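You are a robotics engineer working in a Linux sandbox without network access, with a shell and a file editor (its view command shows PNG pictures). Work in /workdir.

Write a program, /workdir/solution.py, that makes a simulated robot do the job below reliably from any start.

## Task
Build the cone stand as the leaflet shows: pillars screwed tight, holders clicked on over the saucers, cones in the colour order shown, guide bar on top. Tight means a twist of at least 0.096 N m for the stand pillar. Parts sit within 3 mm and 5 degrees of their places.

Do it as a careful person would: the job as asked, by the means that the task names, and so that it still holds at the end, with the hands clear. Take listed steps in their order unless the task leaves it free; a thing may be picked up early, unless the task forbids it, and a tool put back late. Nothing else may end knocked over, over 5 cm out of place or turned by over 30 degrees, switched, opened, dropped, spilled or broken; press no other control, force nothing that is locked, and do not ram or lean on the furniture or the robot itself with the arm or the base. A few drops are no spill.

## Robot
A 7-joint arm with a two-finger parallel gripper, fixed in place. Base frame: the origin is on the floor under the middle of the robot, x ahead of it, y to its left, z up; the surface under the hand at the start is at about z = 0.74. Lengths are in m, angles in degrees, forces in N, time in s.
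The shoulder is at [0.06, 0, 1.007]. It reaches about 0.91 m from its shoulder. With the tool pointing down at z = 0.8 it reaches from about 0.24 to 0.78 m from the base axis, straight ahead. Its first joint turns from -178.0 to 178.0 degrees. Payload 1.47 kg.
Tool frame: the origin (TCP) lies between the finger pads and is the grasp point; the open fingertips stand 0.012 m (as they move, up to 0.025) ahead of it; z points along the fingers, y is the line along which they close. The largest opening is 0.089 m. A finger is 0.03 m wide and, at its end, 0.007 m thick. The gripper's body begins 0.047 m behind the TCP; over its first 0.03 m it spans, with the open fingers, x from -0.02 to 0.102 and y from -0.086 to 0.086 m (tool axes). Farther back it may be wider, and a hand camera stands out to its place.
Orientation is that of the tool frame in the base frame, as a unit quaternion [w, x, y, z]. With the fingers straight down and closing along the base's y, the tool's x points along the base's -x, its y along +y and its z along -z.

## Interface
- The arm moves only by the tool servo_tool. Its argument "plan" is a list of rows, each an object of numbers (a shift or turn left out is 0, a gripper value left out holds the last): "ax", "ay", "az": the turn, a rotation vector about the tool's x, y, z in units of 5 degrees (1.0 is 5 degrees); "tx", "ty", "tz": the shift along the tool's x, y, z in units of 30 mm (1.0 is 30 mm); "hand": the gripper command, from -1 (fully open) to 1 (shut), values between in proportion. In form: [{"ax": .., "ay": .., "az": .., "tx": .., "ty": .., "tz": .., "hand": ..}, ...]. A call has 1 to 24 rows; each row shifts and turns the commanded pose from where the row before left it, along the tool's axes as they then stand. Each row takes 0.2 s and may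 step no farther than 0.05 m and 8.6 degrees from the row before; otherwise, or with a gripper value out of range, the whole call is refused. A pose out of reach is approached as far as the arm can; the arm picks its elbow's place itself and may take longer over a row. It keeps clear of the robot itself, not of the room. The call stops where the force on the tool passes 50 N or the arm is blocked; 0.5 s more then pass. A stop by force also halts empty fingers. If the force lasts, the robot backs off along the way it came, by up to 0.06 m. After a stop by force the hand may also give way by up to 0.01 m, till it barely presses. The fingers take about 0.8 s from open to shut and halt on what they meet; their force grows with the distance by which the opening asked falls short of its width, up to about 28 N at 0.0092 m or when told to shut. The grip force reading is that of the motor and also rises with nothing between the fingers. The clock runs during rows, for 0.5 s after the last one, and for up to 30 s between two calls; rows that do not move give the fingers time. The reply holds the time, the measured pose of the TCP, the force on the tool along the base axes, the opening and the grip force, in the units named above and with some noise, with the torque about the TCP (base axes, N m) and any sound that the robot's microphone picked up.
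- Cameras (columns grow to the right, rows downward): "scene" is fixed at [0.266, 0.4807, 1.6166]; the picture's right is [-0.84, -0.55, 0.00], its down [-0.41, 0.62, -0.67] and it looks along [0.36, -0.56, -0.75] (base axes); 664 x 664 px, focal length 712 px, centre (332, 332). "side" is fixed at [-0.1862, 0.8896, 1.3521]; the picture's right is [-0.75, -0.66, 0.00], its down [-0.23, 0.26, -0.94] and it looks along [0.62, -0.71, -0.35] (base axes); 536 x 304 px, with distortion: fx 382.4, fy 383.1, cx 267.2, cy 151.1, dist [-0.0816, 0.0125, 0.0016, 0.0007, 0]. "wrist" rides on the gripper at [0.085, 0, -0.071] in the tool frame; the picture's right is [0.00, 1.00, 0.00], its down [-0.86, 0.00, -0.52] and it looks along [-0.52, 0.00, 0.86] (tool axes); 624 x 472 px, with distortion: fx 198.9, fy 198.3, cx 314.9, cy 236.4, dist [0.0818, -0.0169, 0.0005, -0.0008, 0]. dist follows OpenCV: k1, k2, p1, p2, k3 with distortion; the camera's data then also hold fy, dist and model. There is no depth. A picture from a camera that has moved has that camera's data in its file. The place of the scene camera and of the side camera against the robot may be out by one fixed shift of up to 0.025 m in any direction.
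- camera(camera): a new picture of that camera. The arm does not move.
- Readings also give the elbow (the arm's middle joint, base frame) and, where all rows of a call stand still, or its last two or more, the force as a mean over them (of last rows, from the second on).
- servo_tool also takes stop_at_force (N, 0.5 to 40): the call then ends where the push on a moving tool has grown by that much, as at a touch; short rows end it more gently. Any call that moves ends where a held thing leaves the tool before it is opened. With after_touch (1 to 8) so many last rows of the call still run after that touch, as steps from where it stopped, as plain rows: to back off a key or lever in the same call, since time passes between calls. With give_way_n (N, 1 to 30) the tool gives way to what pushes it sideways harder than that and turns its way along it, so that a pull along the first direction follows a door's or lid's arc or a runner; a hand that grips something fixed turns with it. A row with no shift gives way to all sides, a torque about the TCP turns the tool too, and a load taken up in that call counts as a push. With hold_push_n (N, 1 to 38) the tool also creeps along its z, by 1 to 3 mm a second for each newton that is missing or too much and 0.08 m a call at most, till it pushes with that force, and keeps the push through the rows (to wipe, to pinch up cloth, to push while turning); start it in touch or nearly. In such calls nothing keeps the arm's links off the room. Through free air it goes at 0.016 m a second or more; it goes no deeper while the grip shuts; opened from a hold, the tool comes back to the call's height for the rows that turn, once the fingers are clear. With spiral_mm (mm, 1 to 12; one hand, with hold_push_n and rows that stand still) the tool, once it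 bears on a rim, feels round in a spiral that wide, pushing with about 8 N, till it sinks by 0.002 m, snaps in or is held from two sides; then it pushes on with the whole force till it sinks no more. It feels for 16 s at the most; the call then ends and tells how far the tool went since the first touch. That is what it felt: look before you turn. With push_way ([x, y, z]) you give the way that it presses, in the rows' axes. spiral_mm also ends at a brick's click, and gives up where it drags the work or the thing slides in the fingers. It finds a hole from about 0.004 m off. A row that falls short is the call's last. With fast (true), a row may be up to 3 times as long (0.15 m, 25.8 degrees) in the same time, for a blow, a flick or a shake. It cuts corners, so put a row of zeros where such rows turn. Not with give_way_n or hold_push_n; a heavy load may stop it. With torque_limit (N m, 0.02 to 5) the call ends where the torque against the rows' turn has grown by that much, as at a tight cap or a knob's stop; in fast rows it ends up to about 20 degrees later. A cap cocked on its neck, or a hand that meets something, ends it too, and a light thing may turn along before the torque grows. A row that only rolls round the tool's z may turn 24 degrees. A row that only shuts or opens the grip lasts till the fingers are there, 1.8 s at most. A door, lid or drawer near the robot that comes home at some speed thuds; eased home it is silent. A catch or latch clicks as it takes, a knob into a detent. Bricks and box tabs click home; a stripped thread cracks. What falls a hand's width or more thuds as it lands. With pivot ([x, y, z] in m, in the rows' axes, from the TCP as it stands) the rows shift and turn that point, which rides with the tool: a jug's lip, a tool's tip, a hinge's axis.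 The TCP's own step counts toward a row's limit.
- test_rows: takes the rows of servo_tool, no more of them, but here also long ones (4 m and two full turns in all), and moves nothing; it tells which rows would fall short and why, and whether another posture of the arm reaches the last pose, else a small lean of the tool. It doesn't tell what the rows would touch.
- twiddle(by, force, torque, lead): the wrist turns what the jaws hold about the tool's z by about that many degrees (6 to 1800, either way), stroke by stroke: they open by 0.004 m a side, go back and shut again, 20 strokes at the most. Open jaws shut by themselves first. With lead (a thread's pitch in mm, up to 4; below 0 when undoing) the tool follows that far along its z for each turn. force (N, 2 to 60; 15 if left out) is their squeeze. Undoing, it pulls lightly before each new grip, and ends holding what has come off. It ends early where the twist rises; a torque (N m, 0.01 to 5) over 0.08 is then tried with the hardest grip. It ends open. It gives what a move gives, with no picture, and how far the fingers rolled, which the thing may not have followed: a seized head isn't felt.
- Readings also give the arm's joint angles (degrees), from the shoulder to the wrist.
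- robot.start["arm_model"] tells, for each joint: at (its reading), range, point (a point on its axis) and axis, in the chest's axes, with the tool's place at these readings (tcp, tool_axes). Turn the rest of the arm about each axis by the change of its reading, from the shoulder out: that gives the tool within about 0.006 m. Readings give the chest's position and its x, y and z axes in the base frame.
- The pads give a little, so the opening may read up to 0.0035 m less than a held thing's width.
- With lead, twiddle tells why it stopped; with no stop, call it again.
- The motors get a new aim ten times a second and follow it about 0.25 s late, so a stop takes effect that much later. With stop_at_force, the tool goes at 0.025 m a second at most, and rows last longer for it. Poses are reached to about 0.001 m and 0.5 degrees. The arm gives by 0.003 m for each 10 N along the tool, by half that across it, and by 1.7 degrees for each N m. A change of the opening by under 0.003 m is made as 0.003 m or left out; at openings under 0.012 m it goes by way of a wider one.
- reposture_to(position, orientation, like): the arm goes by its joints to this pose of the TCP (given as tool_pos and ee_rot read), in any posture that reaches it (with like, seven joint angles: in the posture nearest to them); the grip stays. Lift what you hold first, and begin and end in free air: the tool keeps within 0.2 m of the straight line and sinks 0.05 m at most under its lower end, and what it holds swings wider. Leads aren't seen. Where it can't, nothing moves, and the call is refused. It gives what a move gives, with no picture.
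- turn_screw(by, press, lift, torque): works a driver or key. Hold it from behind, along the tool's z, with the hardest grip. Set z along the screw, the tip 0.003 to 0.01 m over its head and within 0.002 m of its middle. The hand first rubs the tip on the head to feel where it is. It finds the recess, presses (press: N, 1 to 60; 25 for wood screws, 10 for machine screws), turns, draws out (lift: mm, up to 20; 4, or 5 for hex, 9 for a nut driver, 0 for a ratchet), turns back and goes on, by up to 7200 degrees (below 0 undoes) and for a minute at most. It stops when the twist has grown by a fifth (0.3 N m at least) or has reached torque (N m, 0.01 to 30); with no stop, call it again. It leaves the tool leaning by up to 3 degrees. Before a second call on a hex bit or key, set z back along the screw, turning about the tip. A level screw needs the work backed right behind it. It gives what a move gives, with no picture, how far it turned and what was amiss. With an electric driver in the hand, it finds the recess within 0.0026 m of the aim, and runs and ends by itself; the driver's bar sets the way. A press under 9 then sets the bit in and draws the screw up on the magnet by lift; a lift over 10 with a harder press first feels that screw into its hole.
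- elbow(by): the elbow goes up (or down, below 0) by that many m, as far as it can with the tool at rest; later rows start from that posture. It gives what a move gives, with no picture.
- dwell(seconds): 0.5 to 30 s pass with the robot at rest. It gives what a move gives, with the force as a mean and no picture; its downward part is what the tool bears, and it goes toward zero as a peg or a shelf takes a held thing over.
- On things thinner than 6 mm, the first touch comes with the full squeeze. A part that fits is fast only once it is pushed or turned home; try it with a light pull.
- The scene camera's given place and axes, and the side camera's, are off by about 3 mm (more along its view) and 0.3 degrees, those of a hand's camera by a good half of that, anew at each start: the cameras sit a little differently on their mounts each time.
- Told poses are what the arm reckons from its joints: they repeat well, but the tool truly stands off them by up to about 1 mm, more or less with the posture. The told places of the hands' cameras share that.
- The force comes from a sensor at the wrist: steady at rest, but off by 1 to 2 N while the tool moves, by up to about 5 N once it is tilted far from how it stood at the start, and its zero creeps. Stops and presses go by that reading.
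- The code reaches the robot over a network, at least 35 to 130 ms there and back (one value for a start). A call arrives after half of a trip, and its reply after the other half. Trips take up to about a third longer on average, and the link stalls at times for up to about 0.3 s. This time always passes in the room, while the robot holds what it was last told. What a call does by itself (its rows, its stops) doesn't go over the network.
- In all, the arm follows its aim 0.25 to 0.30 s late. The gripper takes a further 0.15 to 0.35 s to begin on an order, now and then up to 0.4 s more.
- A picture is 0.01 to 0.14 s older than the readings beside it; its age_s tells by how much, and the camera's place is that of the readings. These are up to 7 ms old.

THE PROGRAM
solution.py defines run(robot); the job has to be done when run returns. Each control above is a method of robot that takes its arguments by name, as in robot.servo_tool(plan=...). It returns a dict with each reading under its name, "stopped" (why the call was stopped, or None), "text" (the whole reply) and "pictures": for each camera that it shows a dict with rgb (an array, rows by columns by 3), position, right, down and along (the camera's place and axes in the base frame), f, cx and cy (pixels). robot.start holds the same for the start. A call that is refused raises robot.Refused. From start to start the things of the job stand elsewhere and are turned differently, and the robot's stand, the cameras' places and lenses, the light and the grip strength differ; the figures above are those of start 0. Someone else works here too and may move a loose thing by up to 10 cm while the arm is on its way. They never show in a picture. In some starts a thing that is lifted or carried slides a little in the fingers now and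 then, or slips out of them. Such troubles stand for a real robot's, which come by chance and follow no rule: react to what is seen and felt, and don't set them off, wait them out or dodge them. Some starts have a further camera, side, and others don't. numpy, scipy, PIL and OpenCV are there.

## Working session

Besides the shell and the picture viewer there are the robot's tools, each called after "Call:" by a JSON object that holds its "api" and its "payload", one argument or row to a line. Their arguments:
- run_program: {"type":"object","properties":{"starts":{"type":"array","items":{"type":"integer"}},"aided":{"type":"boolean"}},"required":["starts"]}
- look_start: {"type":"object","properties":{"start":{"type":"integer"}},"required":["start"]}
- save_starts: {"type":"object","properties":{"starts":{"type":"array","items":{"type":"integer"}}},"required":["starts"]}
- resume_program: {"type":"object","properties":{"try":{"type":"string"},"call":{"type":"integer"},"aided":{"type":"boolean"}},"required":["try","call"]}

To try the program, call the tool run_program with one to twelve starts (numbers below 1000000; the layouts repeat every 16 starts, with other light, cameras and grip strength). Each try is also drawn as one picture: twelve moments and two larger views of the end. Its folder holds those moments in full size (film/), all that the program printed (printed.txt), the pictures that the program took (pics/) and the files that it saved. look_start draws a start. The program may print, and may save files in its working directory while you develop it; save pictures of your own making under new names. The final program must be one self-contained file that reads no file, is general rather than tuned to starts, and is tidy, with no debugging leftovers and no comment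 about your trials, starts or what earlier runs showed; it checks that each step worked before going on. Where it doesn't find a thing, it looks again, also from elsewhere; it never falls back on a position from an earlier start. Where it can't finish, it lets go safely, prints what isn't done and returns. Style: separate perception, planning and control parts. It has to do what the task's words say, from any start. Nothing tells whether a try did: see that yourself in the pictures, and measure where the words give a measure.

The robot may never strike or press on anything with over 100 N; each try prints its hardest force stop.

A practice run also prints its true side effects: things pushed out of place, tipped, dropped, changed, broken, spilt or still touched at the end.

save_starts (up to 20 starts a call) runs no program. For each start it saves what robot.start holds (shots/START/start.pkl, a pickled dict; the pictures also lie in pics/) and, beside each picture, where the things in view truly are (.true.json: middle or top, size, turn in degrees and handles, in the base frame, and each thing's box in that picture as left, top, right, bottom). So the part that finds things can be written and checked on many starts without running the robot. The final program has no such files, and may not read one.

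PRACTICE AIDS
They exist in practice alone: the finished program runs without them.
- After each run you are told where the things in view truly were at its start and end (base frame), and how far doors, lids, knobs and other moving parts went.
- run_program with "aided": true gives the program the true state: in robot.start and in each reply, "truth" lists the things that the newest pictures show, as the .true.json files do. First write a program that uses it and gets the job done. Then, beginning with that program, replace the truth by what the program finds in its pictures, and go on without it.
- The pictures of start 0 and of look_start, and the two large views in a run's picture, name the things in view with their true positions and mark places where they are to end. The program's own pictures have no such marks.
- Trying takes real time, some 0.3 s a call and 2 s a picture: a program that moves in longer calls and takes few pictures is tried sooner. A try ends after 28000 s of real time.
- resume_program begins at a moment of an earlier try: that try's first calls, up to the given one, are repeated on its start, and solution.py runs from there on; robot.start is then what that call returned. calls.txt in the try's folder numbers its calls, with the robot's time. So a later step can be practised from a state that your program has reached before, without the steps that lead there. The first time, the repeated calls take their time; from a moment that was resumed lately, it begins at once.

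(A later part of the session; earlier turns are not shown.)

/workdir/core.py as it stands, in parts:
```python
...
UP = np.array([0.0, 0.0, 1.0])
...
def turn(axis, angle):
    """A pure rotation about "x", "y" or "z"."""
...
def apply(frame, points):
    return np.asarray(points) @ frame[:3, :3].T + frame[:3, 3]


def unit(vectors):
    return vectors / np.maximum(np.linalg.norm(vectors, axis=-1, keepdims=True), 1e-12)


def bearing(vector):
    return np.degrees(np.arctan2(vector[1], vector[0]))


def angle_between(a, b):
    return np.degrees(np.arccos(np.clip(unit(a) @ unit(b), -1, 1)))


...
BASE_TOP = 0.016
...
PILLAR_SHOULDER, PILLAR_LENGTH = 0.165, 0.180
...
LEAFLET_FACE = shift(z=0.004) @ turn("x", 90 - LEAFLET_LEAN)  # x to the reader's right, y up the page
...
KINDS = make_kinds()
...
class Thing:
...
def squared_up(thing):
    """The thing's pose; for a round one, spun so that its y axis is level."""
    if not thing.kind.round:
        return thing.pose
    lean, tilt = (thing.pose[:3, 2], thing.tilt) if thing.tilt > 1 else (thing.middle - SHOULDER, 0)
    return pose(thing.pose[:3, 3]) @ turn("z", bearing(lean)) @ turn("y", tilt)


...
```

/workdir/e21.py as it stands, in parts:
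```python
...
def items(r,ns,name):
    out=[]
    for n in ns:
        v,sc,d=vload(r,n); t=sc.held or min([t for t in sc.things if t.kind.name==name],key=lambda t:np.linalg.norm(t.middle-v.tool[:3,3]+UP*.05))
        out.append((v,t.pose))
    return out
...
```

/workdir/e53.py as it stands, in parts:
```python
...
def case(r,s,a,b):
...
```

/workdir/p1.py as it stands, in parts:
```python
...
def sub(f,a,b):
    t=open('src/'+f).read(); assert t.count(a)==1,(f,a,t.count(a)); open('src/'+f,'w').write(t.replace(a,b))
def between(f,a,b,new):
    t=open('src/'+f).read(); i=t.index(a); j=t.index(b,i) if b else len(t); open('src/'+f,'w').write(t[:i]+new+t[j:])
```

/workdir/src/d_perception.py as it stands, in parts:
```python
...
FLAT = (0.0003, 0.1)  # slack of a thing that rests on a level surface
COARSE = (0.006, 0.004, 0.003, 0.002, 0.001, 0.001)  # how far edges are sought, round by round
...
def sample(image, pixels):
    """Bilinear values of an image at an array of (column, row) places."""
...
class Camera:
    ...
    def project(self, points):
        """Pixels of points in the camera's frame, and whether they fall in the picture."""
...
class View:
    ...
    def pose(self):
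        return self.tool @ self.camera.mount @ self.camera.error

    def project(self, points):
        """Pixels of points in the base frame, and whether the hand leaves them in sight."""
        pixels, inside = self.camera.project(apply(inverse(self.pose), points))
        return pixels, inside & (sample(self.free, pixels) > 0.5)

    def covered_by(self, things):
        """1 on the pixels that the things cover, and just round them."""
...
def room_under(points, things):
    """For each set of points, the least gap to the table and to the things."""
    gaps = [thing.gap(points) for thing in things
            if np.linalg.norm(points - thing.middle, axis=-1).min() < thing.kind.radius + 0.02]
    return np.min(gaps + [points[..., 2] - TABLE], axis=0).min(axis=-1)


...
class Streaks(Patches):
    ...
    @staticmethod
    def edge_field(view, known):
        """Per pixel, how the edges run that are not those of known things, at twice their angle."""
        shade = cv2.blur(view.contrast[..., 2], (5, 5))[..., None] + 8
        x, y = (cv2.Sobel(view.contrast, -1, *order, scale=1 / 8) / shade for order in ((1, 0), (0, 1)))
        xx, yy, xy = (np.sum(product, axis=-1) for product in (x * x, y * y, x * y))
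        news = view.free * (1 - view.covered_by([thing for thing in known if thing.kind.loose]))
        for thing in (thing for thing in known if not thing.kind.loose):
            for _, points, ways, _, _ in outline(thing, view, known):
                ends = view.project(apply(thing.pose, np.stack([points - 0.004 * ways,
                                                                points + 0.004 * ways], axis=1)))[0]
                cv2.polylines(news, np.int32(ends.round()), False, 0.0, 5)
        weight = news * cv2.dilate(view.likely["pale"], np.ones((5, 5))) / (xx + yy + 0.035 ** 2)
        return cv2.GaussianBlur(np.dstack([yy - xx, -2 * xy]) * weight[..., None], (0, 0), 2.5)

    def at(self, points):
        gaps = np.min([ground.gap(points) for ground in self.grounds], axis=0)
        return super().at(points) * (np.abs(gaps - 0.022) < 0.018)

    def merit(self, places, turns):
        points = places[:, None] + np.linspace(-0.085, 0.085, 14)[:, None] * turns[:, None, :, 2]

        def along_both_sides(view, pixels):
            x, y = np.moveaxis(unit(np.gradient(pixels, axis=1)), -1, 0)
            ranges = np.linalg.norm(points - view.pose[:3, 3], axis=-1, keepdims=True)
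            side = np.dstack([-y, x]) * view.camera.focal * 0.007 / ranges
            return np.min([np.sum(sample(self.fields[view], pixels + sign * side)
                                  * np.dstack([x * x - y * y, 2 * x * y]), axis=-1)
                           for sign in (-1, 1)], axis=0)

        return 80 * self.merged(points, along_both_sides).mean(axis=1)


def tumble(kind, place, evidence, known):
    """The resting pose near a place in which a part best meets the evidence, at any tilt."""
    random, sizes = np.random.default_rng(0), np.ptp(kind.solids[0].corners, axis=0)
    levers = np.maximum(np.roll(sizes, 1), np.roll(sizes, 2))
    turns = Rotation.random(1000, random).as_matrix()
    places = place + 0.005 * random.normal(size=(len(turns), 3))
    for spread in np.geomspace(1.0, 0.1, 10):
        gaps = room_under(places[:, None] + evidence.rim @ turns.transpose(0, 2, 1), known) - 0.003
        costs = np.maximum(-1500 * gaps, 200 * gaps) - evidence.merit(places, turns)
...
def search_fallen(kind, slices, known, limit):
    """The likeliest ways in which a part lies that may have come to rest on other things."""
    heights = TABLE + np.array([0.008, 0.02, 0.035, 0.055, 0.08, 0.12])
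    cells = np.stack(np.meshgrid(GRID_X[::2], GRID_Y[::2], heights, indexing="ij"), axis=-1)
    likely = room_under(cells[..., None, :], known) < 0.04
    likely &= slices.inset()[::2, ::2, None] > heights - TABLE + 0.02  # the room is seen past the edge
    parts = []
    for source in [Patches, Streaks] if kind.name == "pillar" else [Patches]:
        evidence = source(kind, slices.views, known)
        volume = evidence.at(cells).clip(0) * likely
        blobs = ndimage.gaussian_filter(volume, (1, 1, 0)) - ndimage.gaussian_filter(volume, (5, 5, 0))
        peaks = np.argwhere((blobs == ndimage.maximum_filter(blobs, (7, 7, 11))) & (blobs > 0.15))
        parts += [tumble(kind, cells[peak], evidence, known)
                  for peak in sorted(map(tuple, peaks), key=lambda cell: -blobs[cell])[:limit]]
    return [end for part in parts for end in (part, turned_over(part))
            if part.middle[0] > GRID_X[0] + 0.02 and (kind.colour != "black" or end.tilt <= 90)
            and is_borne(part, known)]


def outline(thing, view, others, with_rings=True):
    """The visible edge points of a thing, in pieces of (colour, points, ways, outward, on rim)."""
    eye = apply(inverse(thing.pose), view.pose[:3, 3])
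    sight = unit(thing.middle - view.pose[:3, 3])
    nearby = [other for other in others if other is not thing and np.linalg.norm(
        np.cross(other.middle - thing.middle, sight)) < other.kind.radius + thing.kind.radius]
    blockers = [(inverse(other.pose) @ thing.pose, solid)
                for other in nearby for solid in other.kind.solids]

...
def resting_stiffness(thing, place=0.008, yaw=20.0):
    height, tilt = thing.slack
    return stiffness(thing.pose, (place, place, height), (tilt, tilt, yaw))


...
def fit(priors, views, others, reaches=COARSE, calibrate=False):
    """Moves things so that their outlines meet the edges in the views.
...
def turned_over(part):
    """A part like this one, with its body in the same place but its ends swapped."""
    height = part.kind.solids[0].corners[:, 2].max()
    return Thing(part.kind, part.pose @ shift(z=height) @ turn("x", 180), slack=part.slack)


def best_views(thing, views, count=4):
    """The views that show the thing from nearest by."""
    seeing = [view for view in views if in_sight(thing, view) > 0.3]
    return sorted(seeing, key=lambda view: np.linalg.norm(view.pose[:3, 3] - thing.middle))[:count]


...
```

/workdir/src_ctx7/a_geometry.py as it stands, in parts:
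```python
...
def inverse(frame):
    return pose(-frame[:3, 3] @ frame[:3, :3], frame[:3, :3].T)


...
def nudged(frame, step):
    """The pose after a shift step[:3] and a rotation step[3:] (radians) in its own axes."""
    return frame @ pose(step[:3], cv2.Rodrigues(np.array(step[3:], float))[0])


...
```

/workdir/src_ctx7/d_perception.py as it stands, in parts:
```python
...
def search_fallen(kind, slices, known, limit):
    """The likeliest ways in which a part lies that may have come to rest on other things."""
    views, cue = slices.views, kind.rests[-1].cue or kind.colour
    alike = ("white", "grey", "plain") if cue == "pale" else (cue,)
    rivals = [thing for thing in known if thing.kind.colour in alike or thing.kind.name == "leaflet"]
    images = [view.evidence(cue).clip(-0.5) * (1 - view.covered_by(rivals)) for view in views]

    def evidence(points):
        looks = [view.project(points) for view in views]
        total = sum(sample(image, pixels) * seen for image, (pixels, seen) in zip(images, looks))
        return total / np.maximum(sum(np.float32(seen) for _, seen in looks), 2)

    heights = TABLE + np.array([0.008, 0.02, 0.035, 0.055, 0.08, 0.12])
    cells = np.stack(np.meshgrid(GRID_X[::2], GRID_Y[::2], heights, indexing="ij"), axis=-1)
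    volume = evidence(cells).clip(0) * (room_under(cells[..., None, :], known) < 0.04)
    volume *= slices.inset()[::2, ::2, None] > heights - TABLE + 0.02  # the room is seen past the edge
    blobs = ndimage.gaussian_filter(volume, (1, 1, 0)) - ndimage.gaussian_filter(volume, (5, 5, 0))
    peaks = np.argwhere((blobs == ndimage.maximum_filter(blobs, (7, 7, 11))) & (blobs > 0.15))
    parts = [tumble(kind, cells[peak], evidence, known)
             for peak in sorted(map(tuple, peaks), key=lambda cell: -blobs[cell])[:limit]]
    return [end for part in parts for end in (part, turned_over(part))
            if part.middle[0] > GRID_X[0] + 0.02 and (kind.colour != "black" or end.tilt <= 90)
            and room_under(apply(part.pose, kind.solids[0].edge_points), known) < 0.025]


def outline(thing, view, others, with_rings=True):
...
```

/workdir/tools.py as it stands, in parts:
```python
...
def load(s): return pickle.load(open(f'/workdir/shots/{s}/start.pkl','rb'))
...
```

View /workdir/v/a.png

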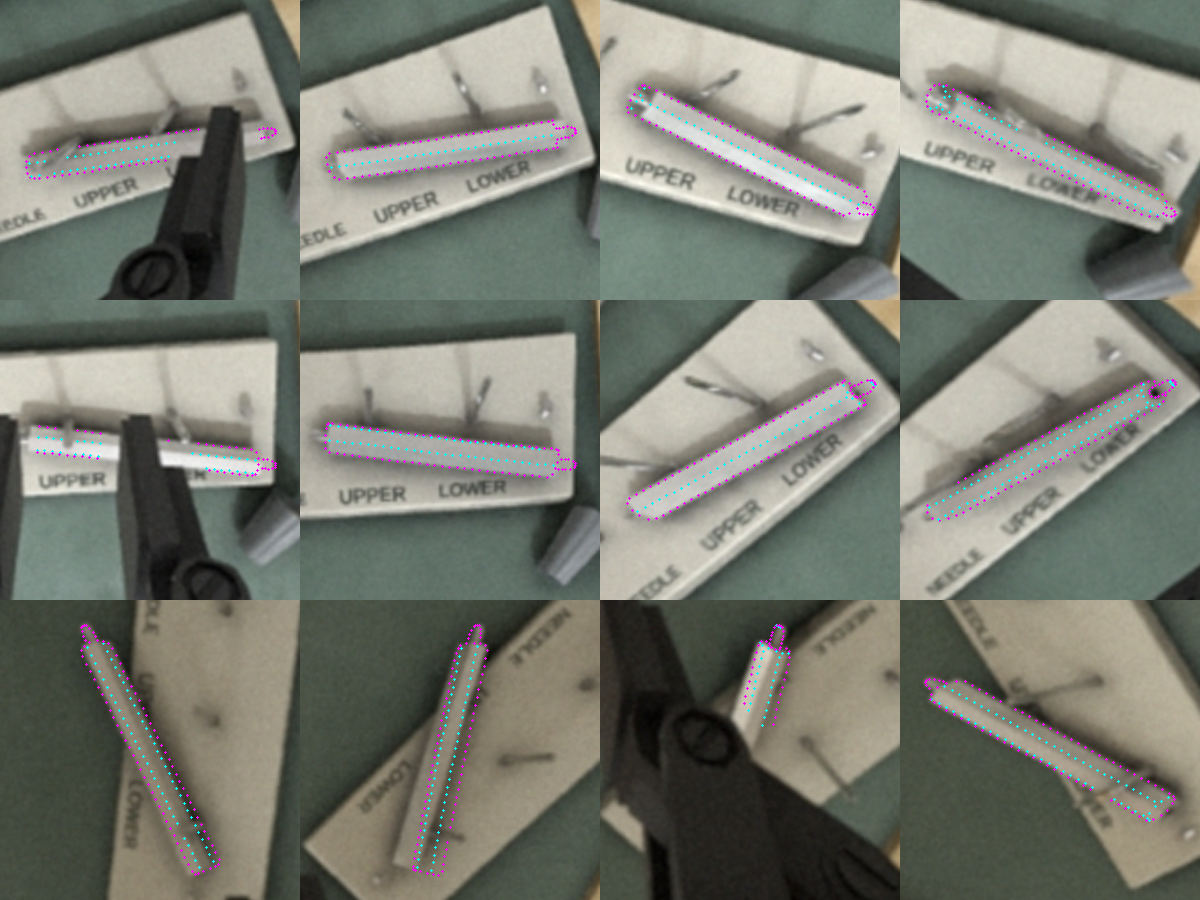

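```bash
cd /workdir && cp src_ctx7/d_perception.py src/ && cat > p2.py <<'E'
from p1 import *
f='d_perception.py'
sub(f,'''            and room_under(apply(part.pose, kind.solids[0].edge_points), known) < 0.025]

''',''']


def edge_field(view, known):
    """Per pixel, how the edges run that are not those of known things, at twice their angle."""
    shade = cv2.blur(view.contrast[..., 2], (5, 5))[..., None] + 8
    x, y = (cv2.Sobel(view.contrast, -1, *order, scale=1 / 8) / shade for order in ((1, 0), (0, 1)))
    xx, yy, xy = (np.sum(product, axis=-1) for product in (x * x, y * y, x * y))
    new = view.free * (1 - view.covered_by([thing for thing in known if thing.kind.loose]))
    for thing in (thing for thing in known if not thing.kind.loose):
        for _, points, ways, _, _ in outline(thing, view, known):
            ends = apply(thing.pose, points[:, None] + ways[:, None] * np.array([[-0.004], [0.004]]))
            cv2.polylines(new, np.int32(view.project(ends)[0].round()), False, 0.0, 4)
    weight = new / (xx + yy + TAU ** 2)
    return cv2.GaussianBlur(np.dstack([yy - xx, -2 * xy]) * weight[..., None], (0, 0), SIG)
TAU,SIG,SIDE=0.025,1.2,0.009

def rod_scores(rods, fields):
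    """For rods of (one end, other end): how well the views show an edge along both of their sides."""
    points = np.linspace(rods[:, 0], rods[:, 1], 12, axis=1)
    total = count = 0.0
    for view, field in fields.items():
        pixels, seen = view.project(points)
        x, y = np.moveaxis(unit(np.gradient(pixels, axis=1)), -1, 0)
        ranges = np.linalg.norm(points - view.pose[:3, 3], axis=-1, keepdims=True)
        side, way = np.dstack([-y, x]) * view.camera.focal * SIDE / ranges, np.dstack([x * x - y * y, 2 * x * y])
        edges = [np.sum(sample(field, pixels + sign * side) * way, axis=-1) * seen for sign in (-1, 1)]
        total, count = total + np.min(np.sum(edges, axis=-1), axis=0), count + seen.sum(axis=-1)
    return total / np.maximum(count, 24)


def rods_on(ground):
    """The ways in which a pillar lies on the base or leans on the leaflet, in batches of rods."""
    for heading in range(0, 180, 3):
        way = apply(turn("z", heading), (1, 0, 0))
        if ground.kind.plate:
            middles = np.dstack(np.meshgrid(np.arange(-0.15, 0.15, 0.008), np.arange(-0.055, 0.055, 0.004),
                                            [BASE_TOP + 0.0085])).reshape(-1, 3)
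            ends = [middles + sign * way * PILLAR_SHOULDER / 2 for sign in (-1, 1)]
        else:
            tops = apply(LEAFLET_FACE, np.dstack(np.meshgrid(
                np.arange(-0.21, 0.21, 0.006), np.arange(0.01, 0.18, 0.012), [0.008])).reshape(-1, 3))
            rises = tops[:, 2:] - 0.018
            ends = [tops - rises * UP - way * np.sqrt(PILLAR_SHOULDER ** 2 - rises ** 2), tops]
        yield apply(ground.pose, np.stack(ends, axis=1))


def search_on_white(kind, views, known, limit):
    """The likeliest poses of a pillar on ground of its own colour, where only its edges show it."""
    fields, found = {view: edge_field(view, known) for view in views}, []
    for ground in (thing for thing in known if thing.kind.colour == "white"):
        batches = list(rods_on(ground))
        rods, scores = np.vstack(batches), np.hstack([rod_scores(batch, fields) for batch in batches])
        for _ in range(limit):
            foot, top = rods[scores.argmax()]
            frame = pose(foot) @ turn("z", bearing(top - foot)) @ turn("y", angle_between(top - foot, UP))
            found.append(Thing(kind, frame @ turn("z", 30), slack=(0.002, 2.0), match=scores.max()))
            scores[np.linalg.norm(rods.mean(axis=1) - (foot + top) / 2, axis=1) < 0.02] = -1
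    return found

''')
sub(f,'''end.tilt <= 90)
]''','''end.tilt <= 90)]''')
E
python p2.py && cat > e55.py <<'E'
from e53 import *
C=pickle.load(open('v/pcases.pkl','rb')); ims=[]
for i in map(int,sys.argv[1:]):
    vs,sc,T,known,earlier,count=case(*C[i]); kind=KINDS['pillar']; t0=time.time()
    t=max(T,key=lambda t:t['centre'][2]*(t['tilt']>5)); c=np.array(t['centre'])
    P=search_on_white(kind,vs,known,3); print(i,c,t['tilt'],'%.0fs'%(time.time()-t0))
    for p in P:
        o='   sc %.2f %s t%.0f'%(p.match,((p.middle-c)*1000).round(),p.tilt)
        for q in (p,turned_over(p)):
            v=best_views(q,vs)
            if v: fit({q:resting_stiffness(q)},v,known); o+=' | m%.2f s%.2f %.0f'%(q.match,q.support,np.linalg.norm(q.middle-c)*1000)
        print(o)
E
(timeout 500 python e55.py 13 32 33 36 37 > a.log 2>&1 & timeout 500 python e55.py 38 39 40 41 > b.log 2>&1; wait); cat a.log b.log
```

```text
13 [ 0.769 -0.11   0.748] 90 3s
   sc 0.38 [-3. -9. 15.] t87 | m0.16 s0.13 17 | m0.19 s0.14 13
   sc 0.36 [-1. 69. 15.] t87 | m0.14 s0.15 70 | m0.12 s0.15 85
   sc 0.35 [-2. 39. 15.] t87 | m0.10 s0.13 41 | m0.10 s0.15 58
   sc 0.21 [-145.  106.   16.] t90 | m0.25 s0.24 181 | m0.25 s0.24 192
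   sc 0.19 [-147.  130.   16.] t90 | m0.23 s0.24 195 | m0.17 s0.23 206
   sc 0.16 [-142.   74.   16.] t90 | m0.15 s0.21 163 | m0.16 s0.23 172
32 [ 0.623 -0.143  0.764] 90 2s
   sc 0.27 [188.  65.  73.] t29 | m0.19 s0.15 213 | m0.15 s0.14 203
   sc 0.27 [192. 149.  73.] t29 | m0.14 s0.12 252 | m0.17 s0.14 246
   sc 0.26 [173. -69.  28.] t68 | m0.16 s0.14 192 | m0.17 s0.14 185
   sc 0.47 [16.  0.  0.] t90 | m0.14 s0.14 17 | m0.13 s0.16 22
   sc 0.42 [23. 24.  0.] t90 | m0.12 s0.13 35 | m0.11 s0.13 21
   sc 0.40 [-10.  -4.   0.] t90 | m0.13 s0.16 11 | m0.11 s0.14 12
33 [ 0.623 -0.143  0.764] 90 2s
   sc 0.28 [205. 136.  73.] t29 | m0.10 s0.11 258 | m0.10 s0.11 248
   sc 0.27 [190. 152.  73.] t29 | m0.18 s0.15 253 | m0.16 s0.14 248
   sc 0.25 [208. 159.  73.] t29 | m0.13 s0.12 269 | m0.09 s0.08 262
   sc 0.49 [17.  8.  0.] t90 | m0.11 s0.14 18 | m0.14 s0.14 14
   sc 0.44 [  9. -23.   0.] t90 | m0.14 s0.14 22 | m0.12 s0.14 37
   sc 0.42 [23. 32.  0.] t90 | m0.13 s0.16 39 | m0.14 s0.16 24
36 [0.765 0.154 0.816] 54 2s
   sc 0.35 [65. -2. 21.] t29 | m0.10 s0.10 71 | m0.14 s0.14 67
   sc 0.34 [51.  6. 21.] t29 | m0.13 s0.12 53 | m0.15 s0.13 46
   sc 0.30 [47. -8. 15.] t35 | m0.10 s0.11 50 | m0.12 s0.13 42
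   sc 0.16 [-134. -136.  -52.] t90 | m0.26 s0.25 200 | m0.27 s0.24 189
   sc 0.14 [-136. -168.  -52.] t90 | m0.15 s0.20 225 | m0.17 s0.21 211
   sc 0.14 [-138. -200.  -52.] t90 | m0.23 s0.22 249 | m0.19 s0.19 239
37 [0.765 0.154 0.816] 54 2s
   sc 0.37 [13.  4.  4.] t47 | m0.15 s0.15 13 | m0.19 s0.19 7
   sc 0.32 [50.  2. 21.] t29 | m0.17 s0.16 58 | m0.18 s0.17 45
   sc 0.30 [  65. -144.   21.] t29 | m0.13 s0.11 157 | m0.06 s0.06 150
   sc 0.16 [-134. -136.  -52.] t90 | m0.26 s0.24 200 | m0.24 s0.22 189
   sc 0.14 [-136. -168.  -52.] t90 | m0.17 s0.21 224 | m0.19 s0.23 212
   sc 0.14 [ -32. -127.  -52.] t90 | m0.11 s0.10 140 | m0.10 s0.09 126
38 [0.767 0.148 0.817] 53 2s
   sc 0.40 [48. 10. 20.] t29 | m0.12 s0.12 52 | m0.16 s0.14 46
   sc 0.37 [11.  7.  3.] t47 | m0.14 s0.13 13 | m0.14 s0.13 9
   sc 0.37 [68. -3. 20.] t29 | m0.07 s0.09 68 | m0.09 s0.09 64
   sc 0.18 [-136. -130.  -53.] t90 | m0.26 s0.24 198 | m0.26 s0.23 187
   sc 0.16 [-140.  -82.  -53.] t90 | m0.19 s0.17 172 | m0.15 s0.16 166
   sc 0.15 [-95.  24. -53.] t90 | m0.15 s0.14 112 | m0.16 s0.14 124
39 [0.552 0.046 0.764] 90 2s
   sc 0.29 [273. 101.  62.] t41 | m0.09 s0.11 295 | m0.10 s0.10 289
   sc 0.28 [281.   6.  73.] t29 | m0.10 s0.09 290 | m0.08 s0.07 281
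   sc 0.27 [265. -69.  73.] t29 | m0.16 s0.14 285 | m0.16 s0.14 276
   sc 0.45 [-36. -24.   0.] t90 | m0.11 s0.10 46 | m0.11 s0.10 28
   sc 0.41 [ -9. -20.   0.] t90 | m0.14 s0.12 23 | m0.16 s0.13 19
   sc 0.40 [-55. -30.   0.] t90 | m0.12 s0.11 61 | m0.13 s0.11 48
40 [0.552 0.046 0.764] 90 2s
   sc 0.29 [276. 143.  73.] t29 | m0.10 s0.10 317 | m0.14 s0.11 315
   sc 0.27 [271. 123.  73.] t29 | m0.12 s0.11 308 | m0.11 s0.11 296
   sc 0.25 [262.  35.  73.] t29 | m0.16 s0.13 275 | m0.15 s0.13 265
   sc 0.47 [-37. -23.   0.] t90 | m0.11 s0.12 48 | m0.11 s0.12 33
   sc 0.43 [-65. -31.   0.] t90 | m0.14 s0.12 74 | m0.14 s0.12 59
   sc 0.41 [-18. -18.   0.] t90 | m0.16 s0.16 22 | m0.17 s0.16 12
41 [0.476 0.025 0.764] 90 2s
   sc 0.29 [358.  28.  73.] t29 | m0.12 s0.10 366 | m0.08 s0.06 362
   sc 0.29 [340. -47.  73.] t29 | m0.15 s0.13 352 | m0.16 s0.14 343
   sc 0.29 [348. 122.  62.] t41 | m0.09 s0.10 373 | m0.10 s0.09 368
   sc 0.52 [-52. -23.   0.] t90 | m0.25 s0.28 57 | m0.20 s0.26 42
   sc 0.46 [-24. -15.   0.] t90 | m0.13 s0.13 28 | m0.14 s0.14 13
   sc 0.44 [  3. -12.   0.] t90 | m0.17 s0.15 12 | m0.13 s0.13 20
```

```bash
cd /workdir && cat > p2.py <<'E'
from p1 import *
f='d_perception.py'
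between(f,'def search_on_white(','def outline(','''def combed(pillar, views, known):
    """The best fit from rows of starts across and along a pillar, whose shadow looks much like it."""
    for step in ((0, 0.005, 0), (0, 0, 0.008), (0.002, 0.002, 0), (0, 0, 0.004)):
        level = squared_up(pillar)
        copies = [Thing(pillar.kind, level @ pose(count * np.array(step)) @ turn("z", 30 + SPIN * count), slack=pillar.slack)
                  for count in range(-4, 5)]
        for copy in copies:
            fit({copy: resting_stiffness(copy)}, views, known, COARSE[1:5])
        pillar = max(copies + [pillar], key=lambda copy: copy.match + copy.support)
    return pillar
SPIN=0

def search_on_white(kind, views, known, limit):
    """The likeliest poses of a pillar on ground of its own colour, where only its edges show it."""
    fields, found = {view: edge_field(view, known) for view in views}, []
    for ground in (thing for thing in known if thing.kind.colour == "white"):
        batches = list(rods_on(ground))
        rods, scores = np.vstack(batches), np.hstack([rod_scores(batch, fields) for batch in batches])
        for _ in range(1 if ground.kind.plate else limit):
            foot, top = rods[scores.argmax()]
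            frame = pose(foot) @ turn("z", bearing(top - foot)) @ turn("y", angle_between(top - foot, UP))
            found.append(Thing(kind, frame @ turn("z", 30), slack=(0.001, 1.0) if ground.kind.plate else (0.004, 6.0)))
            found[-1].score=scores.max()
            scores[np.linalg.norm(rods.mean(axis=1) - (foot + top) / 2, axis=1) < 0.02] = -1
    return found


''')
E
python p2.py && cat > e55.py <<'E'
from e53 import *
C=pickle.load(open('v/pcases.pkl','rb')); ims=[]
for i in map(int,sys.argv[1:]):
    vs,sc,T,known,earlier,count=case(*C[i]); kind=KINDS['pillar']; t0=time.time()
    t=max(T,key=lambda t:t['centre'][2]*(t['tilt']>5)); c=np.array(t['centre'])
    P=search_on_white(kind,vs,known,4); print(i,c,t['tilt'],'%.0fs'%(time.time()-t0))
    for p in P:
        o='   sc %.2f %s t%.0f'%(p.score,((p.middle-c)*1000).round(),p.tilt)
        v=best_views(p,vs); t0=time.time()
        if v and p.score>.2: q=combed(p,v,known); o+=' | m%.2f s%.2f %s t%.0f %.0fs'%(q.match,q.support,((q.middle-c)*1000).round(),q.tilt,time.time()-t0)
        print(o)
E
(timeout 500 python e55.py 13 32 33 36 37 > a.log 2>&1 & timeout 500 python e55.py 38 39 40 41 > b.log 2>&1; wait); cat a.log b.log
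```

```text
13 [ 0.769 -0.11   0.748] 90 3s
   sc 0.38 [-3. -9. 15.] t87 | m0.33 s0.28 [ -1. -16.   5.] t89 2s
   sc 0.36 [-1. 69. 15.] t87 | m0.17 s0.19 [-5. 69.  9.] t87 2s
   sc 0.35 [-2. 39. 15.] t87 | m0.19 s0.20 [-5. 39. 10.] t87 2s
   sc 0.34 [-0. 93. 15.] t87 | m0.15 s0.17 [-4. 94.  9.] t87 2s
   sc 0.21 [-145.  106.   16.] t90 | m0.26 s0.27 [-150.  106.   12.] t91 2s
32 [ 0.623 -0.143  0.764] 90 2s
   sc 0.27 [188.  65.  73.] t29 | m0.19 s0.15 [181.  87.  96.] t28 1s
   sc 0.27 [192. 149.  73.] t29 | m0.18 s0.14 [194. 168.  80.] t28 1s
   sc 0.26 [173. -69.  28.] t68 | m0.22 s0.17 [174. -61.  21.] t66 1s
   sc 0.26 [190.  42.  73.] t29 | m0.16 s0.14 [189.  52.  73.] t29 1s
   sc 0.47 [16.  0.  0.] t90 | m0.34 s0.33 [-0. -1.  1.] t90 2s
33 [ 0.623 -0.143  0.764] 90 3s
   sc 0.28 [205. 136.  73.] t29 | m0.18 s0.15 [179. 127.  57.] t29 1s
   sc 0.27 [190. 152.  73.] t29 | m0.18 s0.14 [189. 153.  70.] t29 1s
   sc 0.25 [208. 159.  73.] t29 | m0.20 s0.15 [210. 168.  98.] t26 1s
   sc 0.24 [198. 190.  73.] t29 | m0.18 s0.15 [164. 186.  56.] t28 1s
   sc 0.49 [17.  8.  0.] t90 | m0.26 s0.24 [-7. -8. 10.] t90 2s
36 [0.765 0.154 0.816] 54 3s
   sc 0.35 [65. -2. 21.] t29 | m0.23 s0.18 [ 39. -16.  -9.] t32 1s
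   sc 0.34 [51.  6. 21.] t29 | m0.18 s0.14 [48. 18. 16.] t31 1s
   sc 0.30 [47. -8. 15.] t35 | m0.22 s0.19 [ 32. -14.   5.] t34 1s
   sc 0.30 [ 10. -12.   4.] t47 | m0.26 s0.19 [-0.  1.  3.] t51 2s
   sc 0.16 [-134. -136.  -52.] t90
37 [0.765 0.154 0.816] 54 3s
   sc 0.37 [13.  4.  4.] t47 | m0.32 s0.28 [ 3. -1. -9.] t54 1s
   sc 0.32 [50.  2. 21.] t29 | m0.26 s0.18 [64.  8. 34.] t33 1s
   sc 0.30 [  65. -144.   21.] t29 | m0.16 s0.17 [  83. -123.   24.] t27 1s
   sc 0.29 [  48. -233.   21.] t29 | m0.25 s0.20 [  52. -235.   18.] t29 1s
   sc 0.16 [-134. -136.  -52.] t90
38 [0.767 0.148 0.817] 53 3s
   sc 0.40 [48. 10. 20.] t29 | m0.17 s0.17 [47. 14. 19.] t29 1s
   sc 0.37 [11.  7.  3.] t47 | m0.24 s0.17 [ 6. -4. -8.] t51 1s
   sc 0.37 [68. -3. 20.] t29 | m0.17 s0.15 [ 42. -16.   0.] t29 1s
   sc 0.32 [-7.  6. -8.] t56 | m0.27 s0.22 [ 2.  1. -2.] t56 2s
   sc 0.18 [-136. -130.  -53.] t90
39 [0.552 0.046 0.764] 90 3s
   sc 0.29 [273. 101.  62.] t41 | m0.17 s0.13 [257.  92.  63.] t44 1s
   sc 0.28 [281.   6.  73.] t29 | m0.17 s0.14 [277.   3.  71.] t27 1s
   sc 0.27 [265. -69.  73.] t29 | m0.20 s0.15 [263. -60.  82.] t29 1s
   sc 0.26 [284.  25.  73.] t29 | m0.14 s0.13 [294.  36.  77.] t28 1s
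   sc 0.45 [-36. -24.   0.] t90 | m0.21 s0.22 [-13.  -9.  -5.] t90 2s
40 [0.552 0.046 0.764] 90 3s
   sc 0.29 [276. 143.  73.] t29 | m0.15 s0.14 [274. 137.  70.] t28 1s
   sc 0.27 [271. 123.  73.] t29 | m0.16 s0.14 [284. 122.  83.] t29 1s
   sc 0.25 [262.  35.  73.] t29 | m0.18 s0.15 [272.  36.  99.] t28 1s
   sc 0.25 [267. 195.  73.] t29 | m0.19 s0.16 [272. 207.  80.] t28 1s
   sc 0.47 [-37. -23.   0.] t90 | m0.16 s0.15 [ -6. -21.   2.] t89 1s
41 [0.476 0.025 0.764] 90 3s
   sc 0.29 [358.  28.  73.] t29 | m0.18 s0.14 [350.   5.  81.] t27 1s
   sc 0.29 [340. -47.  73.] t29 | m0.19 s0.14 [336. -34.  90.] t28 1s
   sc 0.29 [348. 122.  62.] t41 | m0.19 s0.15 [332. 127.  75.] t41 1s
   sc 0.25 [358. 101.  73.] t29 | m0.15 s0.12 [351. 105.  74.] t27 1s
   sc 0.52 [-52. -23.   0.] t90 | m0.35 s0.31 [-14.  -7.   2.] t90 1s
```

```bash
cd /workdir && cat > p2.py <<'E'
from p1 import *
f='d_perception.py'
between(f,'def combed(','def search_on_white(','''def combed(pillar, views, known):
    """The best fit from many starts round a pillar, whose shadow looks much like it."""
    random, middle = np.random.default_rng(0), pose(pillar.kind.middle)
    for spread in (1.0, 1.0, 0.5, 0.25):
        copies = [Thing(pillar.kind, nudged(squared_up(pillar) @ middle, step) @ turn("z", spin)
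                        @ inverse(middle), slack=pillar.slack)
                  for spin in (30, 30, 30, 10, 50) * 4
                  for step in [spread * random.normal(size=6) * (0.001, 0.012, 0.015, 0.05, 0.0, 0.0)]]
        for copy in copies:
            fit({copy: resting_stiffness(copy)}, views, known, COARSE[1:5])
        pillar = max(copies + [pillar], key=lambda copy: copy.match + copy.support)
    return pillar


''')
E
python p2.py; grep -n "def nudged" -A4 src/a_geometry.py
(timeout 500 python e55.py 13 32 33 36 37 > a.log 2>&1 & timeout 500 python e55.py 38 39 40 41 > b.log 2>&1; wait); cat a.log b.log
```

```text
74:def nudged(frame, step):
75-    """The pose after a shift step[:3] and a rotation step[3:] (radians) in its own axes."""
76-    return frame @ pose(step[:3], cv2.Rodrigues(np.array(step[3:], float))[0])
77-
78-
13 [ 0.769 -0.11   0.748] 90 3s
   sc 0.38 [-3. -9. 15.] t87 | m0.43 s0.35 [ -1. -15.   2.] t90 4s
   sc 0.36 [-1. 69. 15.] t87 | m0.25 s0.26 [-1. 54.  2.] t90 4s
   sc 0.35 [-2. 39. 15.] t87 | m0.44 s0.37 [  0. -16.   2.] t90 4s
   sc 0.34 [-0. 93. 15.] t87 | m0.19 s0.18 [-6. 90.  8.] t90 4s
   sc 0.21 [-145.  106.   16.] t90 | m0.35 s0.27 [-148.  124.    6.] t93 4s
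32 [ 0.623 -0.143  0.764] 90 3s
   sc 0.27 [188.  65.  73.] t29 | m0.30 s0.21 [195.  67.  53.] t30 3s
   sc 0.27 [192. 149.  73.] t29 | m0.21 s0.14 [191. 162.  56.] t33 3s
   sc 0.26 [173. -69.  28.] t68 | m0.28 s0.21 [179. -50.  13.] t68 3s
   sc 0.26 [190.  42.  73.] t29 | m0.19 s0.15 [192.  47.  82.] t31 3s
   sc 0.47 [16.  0.  0.] t90 | m0.27 s0.24 [ -9. -14.  10.] t91 4s
33 [ 0.623 -0.143  0.764] 90 3s
   sc 0.28 [205. 136.  73.] t29 | m0.20 s0.19 [218. 135.  78.] t23 2s
   sc 0.27 [190. 152.  73.] t29 | m0.19 s0.16 [190. 160.  61.] t34 3s
   sc 0.25 [208. 159.  73.] t29 | m0.17 s0.14 [206. 163.  85.] t26 2s
   sc 0.24 [198. 190.  73.] t29 | m0.19 s0.17 [164. 178.  58.] t25 3s
   sc 0.49 [17.  8.  0.] t90 | m0.24 s0.25 [-6. -5. 10.] t90 4s
36 [0.765 0.154 0.816] 54 2s
   sc 0.35 [65. -2. 21.] t29 | m0.23 s0.19 [ 42. -10.   2.] t32 3s
   sc 0.34 [51.  6. 21.] t29 | m0.19 s0.19 [29. 23.  5.] t33 3s
   sc 0.30 [47. -8. 15.] t35 | m0.22 s0.20 [ 33. -11.   9.] t34 3s
   sc 0.30 [ 10. -12.   4.] t47 | m0.44 s0.32 [ 1. -1.  1.] t54 3s
   sc 0.16 [-134. -136.  -52.] t90
37 [0.765 0.154 0.816] 54 3s
   sc 0.37 [13.  4.  4.] t47 | m0.40 s0.33 [ 1. -1.  1.] t54 3s
   sc 0.32 [50.  2. 21.] t29 | m0.22 s0.21 [49. -1. 42.] t26 2s
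   sc 0.30 [  65. -144.   21.] t29 | m0.20 s0.17 [  58. -177.   29.] t25 2s
   sc 0.29 [  48. -233.   21.] t29 | m0.22 s0.19 [  57. -239.   11.] t28 3s
   sc 0.16 [-134. -136.  -52.] t90
38 [0.767 0.148 0.817] 53 2s
   sc 0.40 [48. 10. 20.] t29 | m0.20 s0.22 [ 34.  14. -12.] t34 2s
   sc 0.37 [11.  7.  3.] t47 | m0.27 s0.26 [26.  3. 19.] t53 3s
   sc 0.37 [68. -3. 20.] t29 | m0.21 s0.16 [ 40. -16.   4.] t35 2s
   sc 0.32 [-7.  6. -8.] t56 | m0.39 s0.33 [ 1. -0.  0.] t53 3s
   sc 0.18 [-136. -130.  -53.] t90
39 [0.552 0.046 0.764] 90 3s
   sc 0.29 [273. 101.  62.] t41 | m0.18 s0.16 [267.  91.  64.] t36 1s
   sc 0.28 [281.   6.  73.] t29 | m0.17 s0.14 [262.  -3.  90.] t33 2s
   sc 0.27 [265. -69.  73.] t29 | m0.18 s0.15 [249. -54.  89.] t28 3s
   sc 0.26 [284.  25.  73.] t29 | m0.18 s0.16 [285.  38.  74.] t26 1s
   sc 0.45 [-36. -24.   0.] t90 | m0.21 s0.19 [-32. -14.  -6.] t90 3s
40 [0.552 0.046 0.764] 90 2s
   sc 0.29 [276. 143.  73.] t29 | m0.16 s0.13 [283. 169.  70.] t28 1s
   sc 0.27 [271. 123.  73.] t29 | m0.16 s0.13 [276. 126.  82.] t31 2s
   sc 0.25 [262.  35.  73.] t29 | m0.25 s0.17 [266.  29.  56.] t28 3s
   sc 0.25 [267. 195.  73.] t29 | m0.19 s0.17 [256. 207.  55.] t27 2s
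   sc 0.47 [-37. -23.   0.] t90 | m0.25 s0.21 [-55. -10.  -7.] t97 3s
41 [0.476 0.025 0.764] 90 3s
   sc 0.29 [358.  28.  73.] t29 | m0.23 s0.17 [348.  16.  71.] t25 2s
   sc 0.29 [340. -47.  73.] t29 | m0.20 s0.16 [330. -45.  71.] t28 4s
   sc 0.29 [348. 122.  62.] t41 | m0.20 s0.15 [325. 109.  68.] t44 2s
   sc 0.25 [358. 101.  73.] t29 | m0.18 s0.15 [327.  96.  78.] t29 2s
   sc 0.52 [-52. -23.   0.] t90 | m0.35 s0.31 [-14.  -7.   1.] t90 2s
```

```bash
cd /workdir && cat > p2.py <<'E'
from p1 import *
f='d_perception.py'
between(f,'def combed(','def search_on_white(','''def combed(pillar, views, known):
    """The best fit from many starts round a pillar, whose shadow looks much like it."""
    random, middle = np.random.default_rng(0), pose(pillar.kind.middle)
    for spread, count in ((1.0, 50), (0.6, 20), (0.3, 20)):
        steps = spread * random.uniform(-1, 1, (count, 6)) * (0.001, 0.022, 0.03, 0.08, 0, 0)
        copies = [Thing(pillar.kind, nudged(squared_up(pillar) @ middle, step) @ turn("z", spin)
                        @ inverse(middle), slack=pillar.slack)
                  for step, spin in zip(steps, itertools.cycle((30, 10, 30, 50, 30)))]
        for copy in copies:
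            fit({copy: resting_stiffness(copy)}, views, known, COARSE[1:5])
        pillar = max(copies + [pillar], key=lambda copy: copy.match + copy.support)
    return pillar


''')
sub(f,'slack=(0.001, 1.0) if ground.kind.plate','slack=FLAT if ground.kind.plate')
E
python p2.py
(timeout 500 python e55.py 13 32 33 36 37 > a.log 2>&1 & timeout 500 python e55.py 38 39 40 41 > b.log 2>&1; wait); cat a.log b.log | awk '!/\| m0.[012][0-9] s0.1/'
```

```text
13 [ 0.769 -0.11   0.748] 90 2s
   sc 0.38 [-3. -9. 15.] t87 | m0.38 s0.34 [ -1. -16.   2.] t90 4s
   sc 0.34 [-0. 93. 15.] t87 | m0.17 s0.20 [-8. 61. 11.] t87 4s
   sc 0.21 [-145.  106.   16.] t90 | m0.27 s0.23 [-152.  121.   14.] t91 4s
32 [ 0.623 -0.143  0.764] 90 2s
   sc 0.47 [16.  0.  0.] t90 | m0.24 s0.22 [-2.  8.  9.] t91 4s
33 [ 0.623 -0.143  0.764] 90 2s
   sc 0.49 [17.  8.  0.] t90 | m0.27 s0.24 [-4. -0.  9.] t89 4s
36 [0.765 0.154 0.816] 54 3s
   sc 0.34 [51.  6. 21.] t29 | m0.21 s0.21 [56. 21. 62.] t25 3s
   sc 0.30 [47. -8. 15.] t35 | m0.22 s0.20 [ 24. -12.   2.] t35 3s
   sc 0.30 [ 10. -12.   4.] t47 | m0.29 s0.23 [ 2. -3.  5.] t51 3s
   sc 0.16 [-134. -136.  -52.] t90
37 [0.765 0.154 0.816] 54 2s
   sc 0.37 [13.  4.  4.] t47 | m0.33 s0.29 [ 4. -0. -7.] t53 3s
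   sc 0.29 [  48. -233.   21.] t29 | m0.29 s0.22 [  78. -238.   53.] t29 3s
   sc 0.16 [-134. -136.  -52.] t90
38 [0.767 0.148 0.817] 53 2s
   sc 0.32 [-7.  6. -8.] t56 | m0.33 s0.31 [ 1.  0. -0.] t53 3s
   sc 0.18 [-136. -130.  -53.] t90
39 [0.552 0.046 0.764] 90 2s
   sc 0.45 [-36. -24.   0.] t90 | m0.20 s0.21 [-14. -10.  -6.] t89 4s
40 [0.552 0.046 0.764] 90 3s
   sc 0.47 [-37. -23.   0.] t90 | m0.34 s0.29 [-15.  -4.  -1.] t92 3s
41 [0.476 0.025 0.764] 90 2s
   sc 0.52 [-52. -23.   0.] t90 | m0.25 s0.27 [-26. -14.   1.] t90 2s
```

```bash
cd /workdir && cat > p2.py <<'E'
from p1 import *
f='d_perception.py'
between(f,'def combed(','def search_on_white(','''def combed(pillar, views, known):
    """The best fit from many starts round a pillar, whose shadow looks much like it."""
    random = np.random.default_rng(0)
    for spread, count in ((1.0, 40), (0.6, 20), (0.3, 20)):
        frame = pose(pillar.middle) @ turn("z", bearing(pillar.pose[:3, 2])) @ turn("y", pillar.tilt)
        steps = spread * random.uniform(-1, 1, (count, 6)) * (LEAN*pillar.slack[0], 0.022, 0.03, 0.08, LEAN*np.radians(pillar.slack[1]), 0)
        copies = [Thing(pillar.kind, nudged(frame, step) @ turn("z", spin) @ pose(-pillar.kind.middle),
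                        slack=pillar.slack)
                  for step, spin in zip(steps, itertools.cycle((30, 10, 30, 50, 30)))]
        for copy in copies:
            fit({copy: resting_stiffness(copy)}, views, known, COARSE[1:5])
        pillar = max(copies + [pillar], key=lambda copy: copy.match + copy.support)
    return pillar
LEAN=1.5

''')
E
python p2.py
(timeout 500 python e55.py 13 32 33 36 37 > a.log 2>&1 & timeout 500 python e55.py 38 39 40 41 > b.log 2>&1; wait); cat a.log b.log | awk '!/\| m0.[012][0-9] s0.1/'
```

```text
13 [ 0.769 -0.11   0.748] 90 2s
   sc 0.38 [-3. -9. 15.] t87 | m0.39 s0.35 [-1. -3.  2.] t90 4s
   sc 0.35 [-2. 39. 15.] t87 | m0.23 s0.23 [ 3.  8. 14.] t90 4s
   sc 0.34 [-0. 93. 15.] t87 | m0.19 s0.20 [-7. 89.  9.] t89 3s
   sc 0.21 [-145.  106.   16.] t90 | m0.24 s0.24 [-152.  102.   16.] t90 4s
32 [ 0.623 -0.143  0.764] 90 2s
   sc 0.47 [16.  0.  0.] t90 | m0.35 s0.33 [-0. -0.  0.] t90 4s
33 [ 0.623 -0.143  0.764] 90 2s
   sc 0.49 [17.  8.  0.] t90 | m0.39 s0.35 [-0. -0.  0.] t90 4s
36 [0.765 0.154 0.816] 54 3s
   sc 0.30 [47. -8. 15.] t35 | m0.22 s0.20 [27. -7. -4.] t34 2s
   sc 0.30 [ 10. -12.   4.] t47 | m0.39 s0.30 [ 1. -1.  1.] t54 3s
   sc 0.16 [-134. -136.  -52.] t90
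37 [0.765 0.154 0.816] 54 2s
   sc 0.37 [13.  4.  4.] t47 | m0.31 s0.28 [  2.  -0. -10.] t54 3s
   sc 0.32 [50.  2. 21.] t29 | m0.19 s0.21 [40. -9. -3.] t29 2s
   sc 0.29 [  48. -233.   21.] t29 | m0.27 s0.22 [  74. -233.   47.] t30 3s
   sc 0.16 [-134. -136.  -52.] t90
38 [0.767 0.148 0.817] 53 2s
   sc 0.40 [48. 10. 20.] t29 | m0.24 s0.22 [54. 15.  4.] t40 2s
   sc 0.37 [11.  7.  3.] t47 | m0.22 s0.20 [20. 11. -2.] t54 3s
   sc 0.32 [-7.  6. -8.] t56 | m0.24 s0.22 [24.  5. 14.] t56 3s
   sc 0.18 [-136. -130.  -53.] t90
39 [0.552 0.046 0.764] 90 3s
   sc 0.45 [-36. -24.   0.] t90 | m0.29 s0.29 [-15.  -3.   1.] t90 4s
40 [0.552 0.046 0.764] 90 3s
   sc 0.47 [-37. -23.   0.] t90 | m0.37 s0.34 [-15.  -4.   1.] t90 3s
41 [0.476 0.025 0.764] 90 2s
   sc 0.52 [-52. -23.   0.] t90 | m0.26 s0.26 [-60. -31.   0.] t90 2s
```

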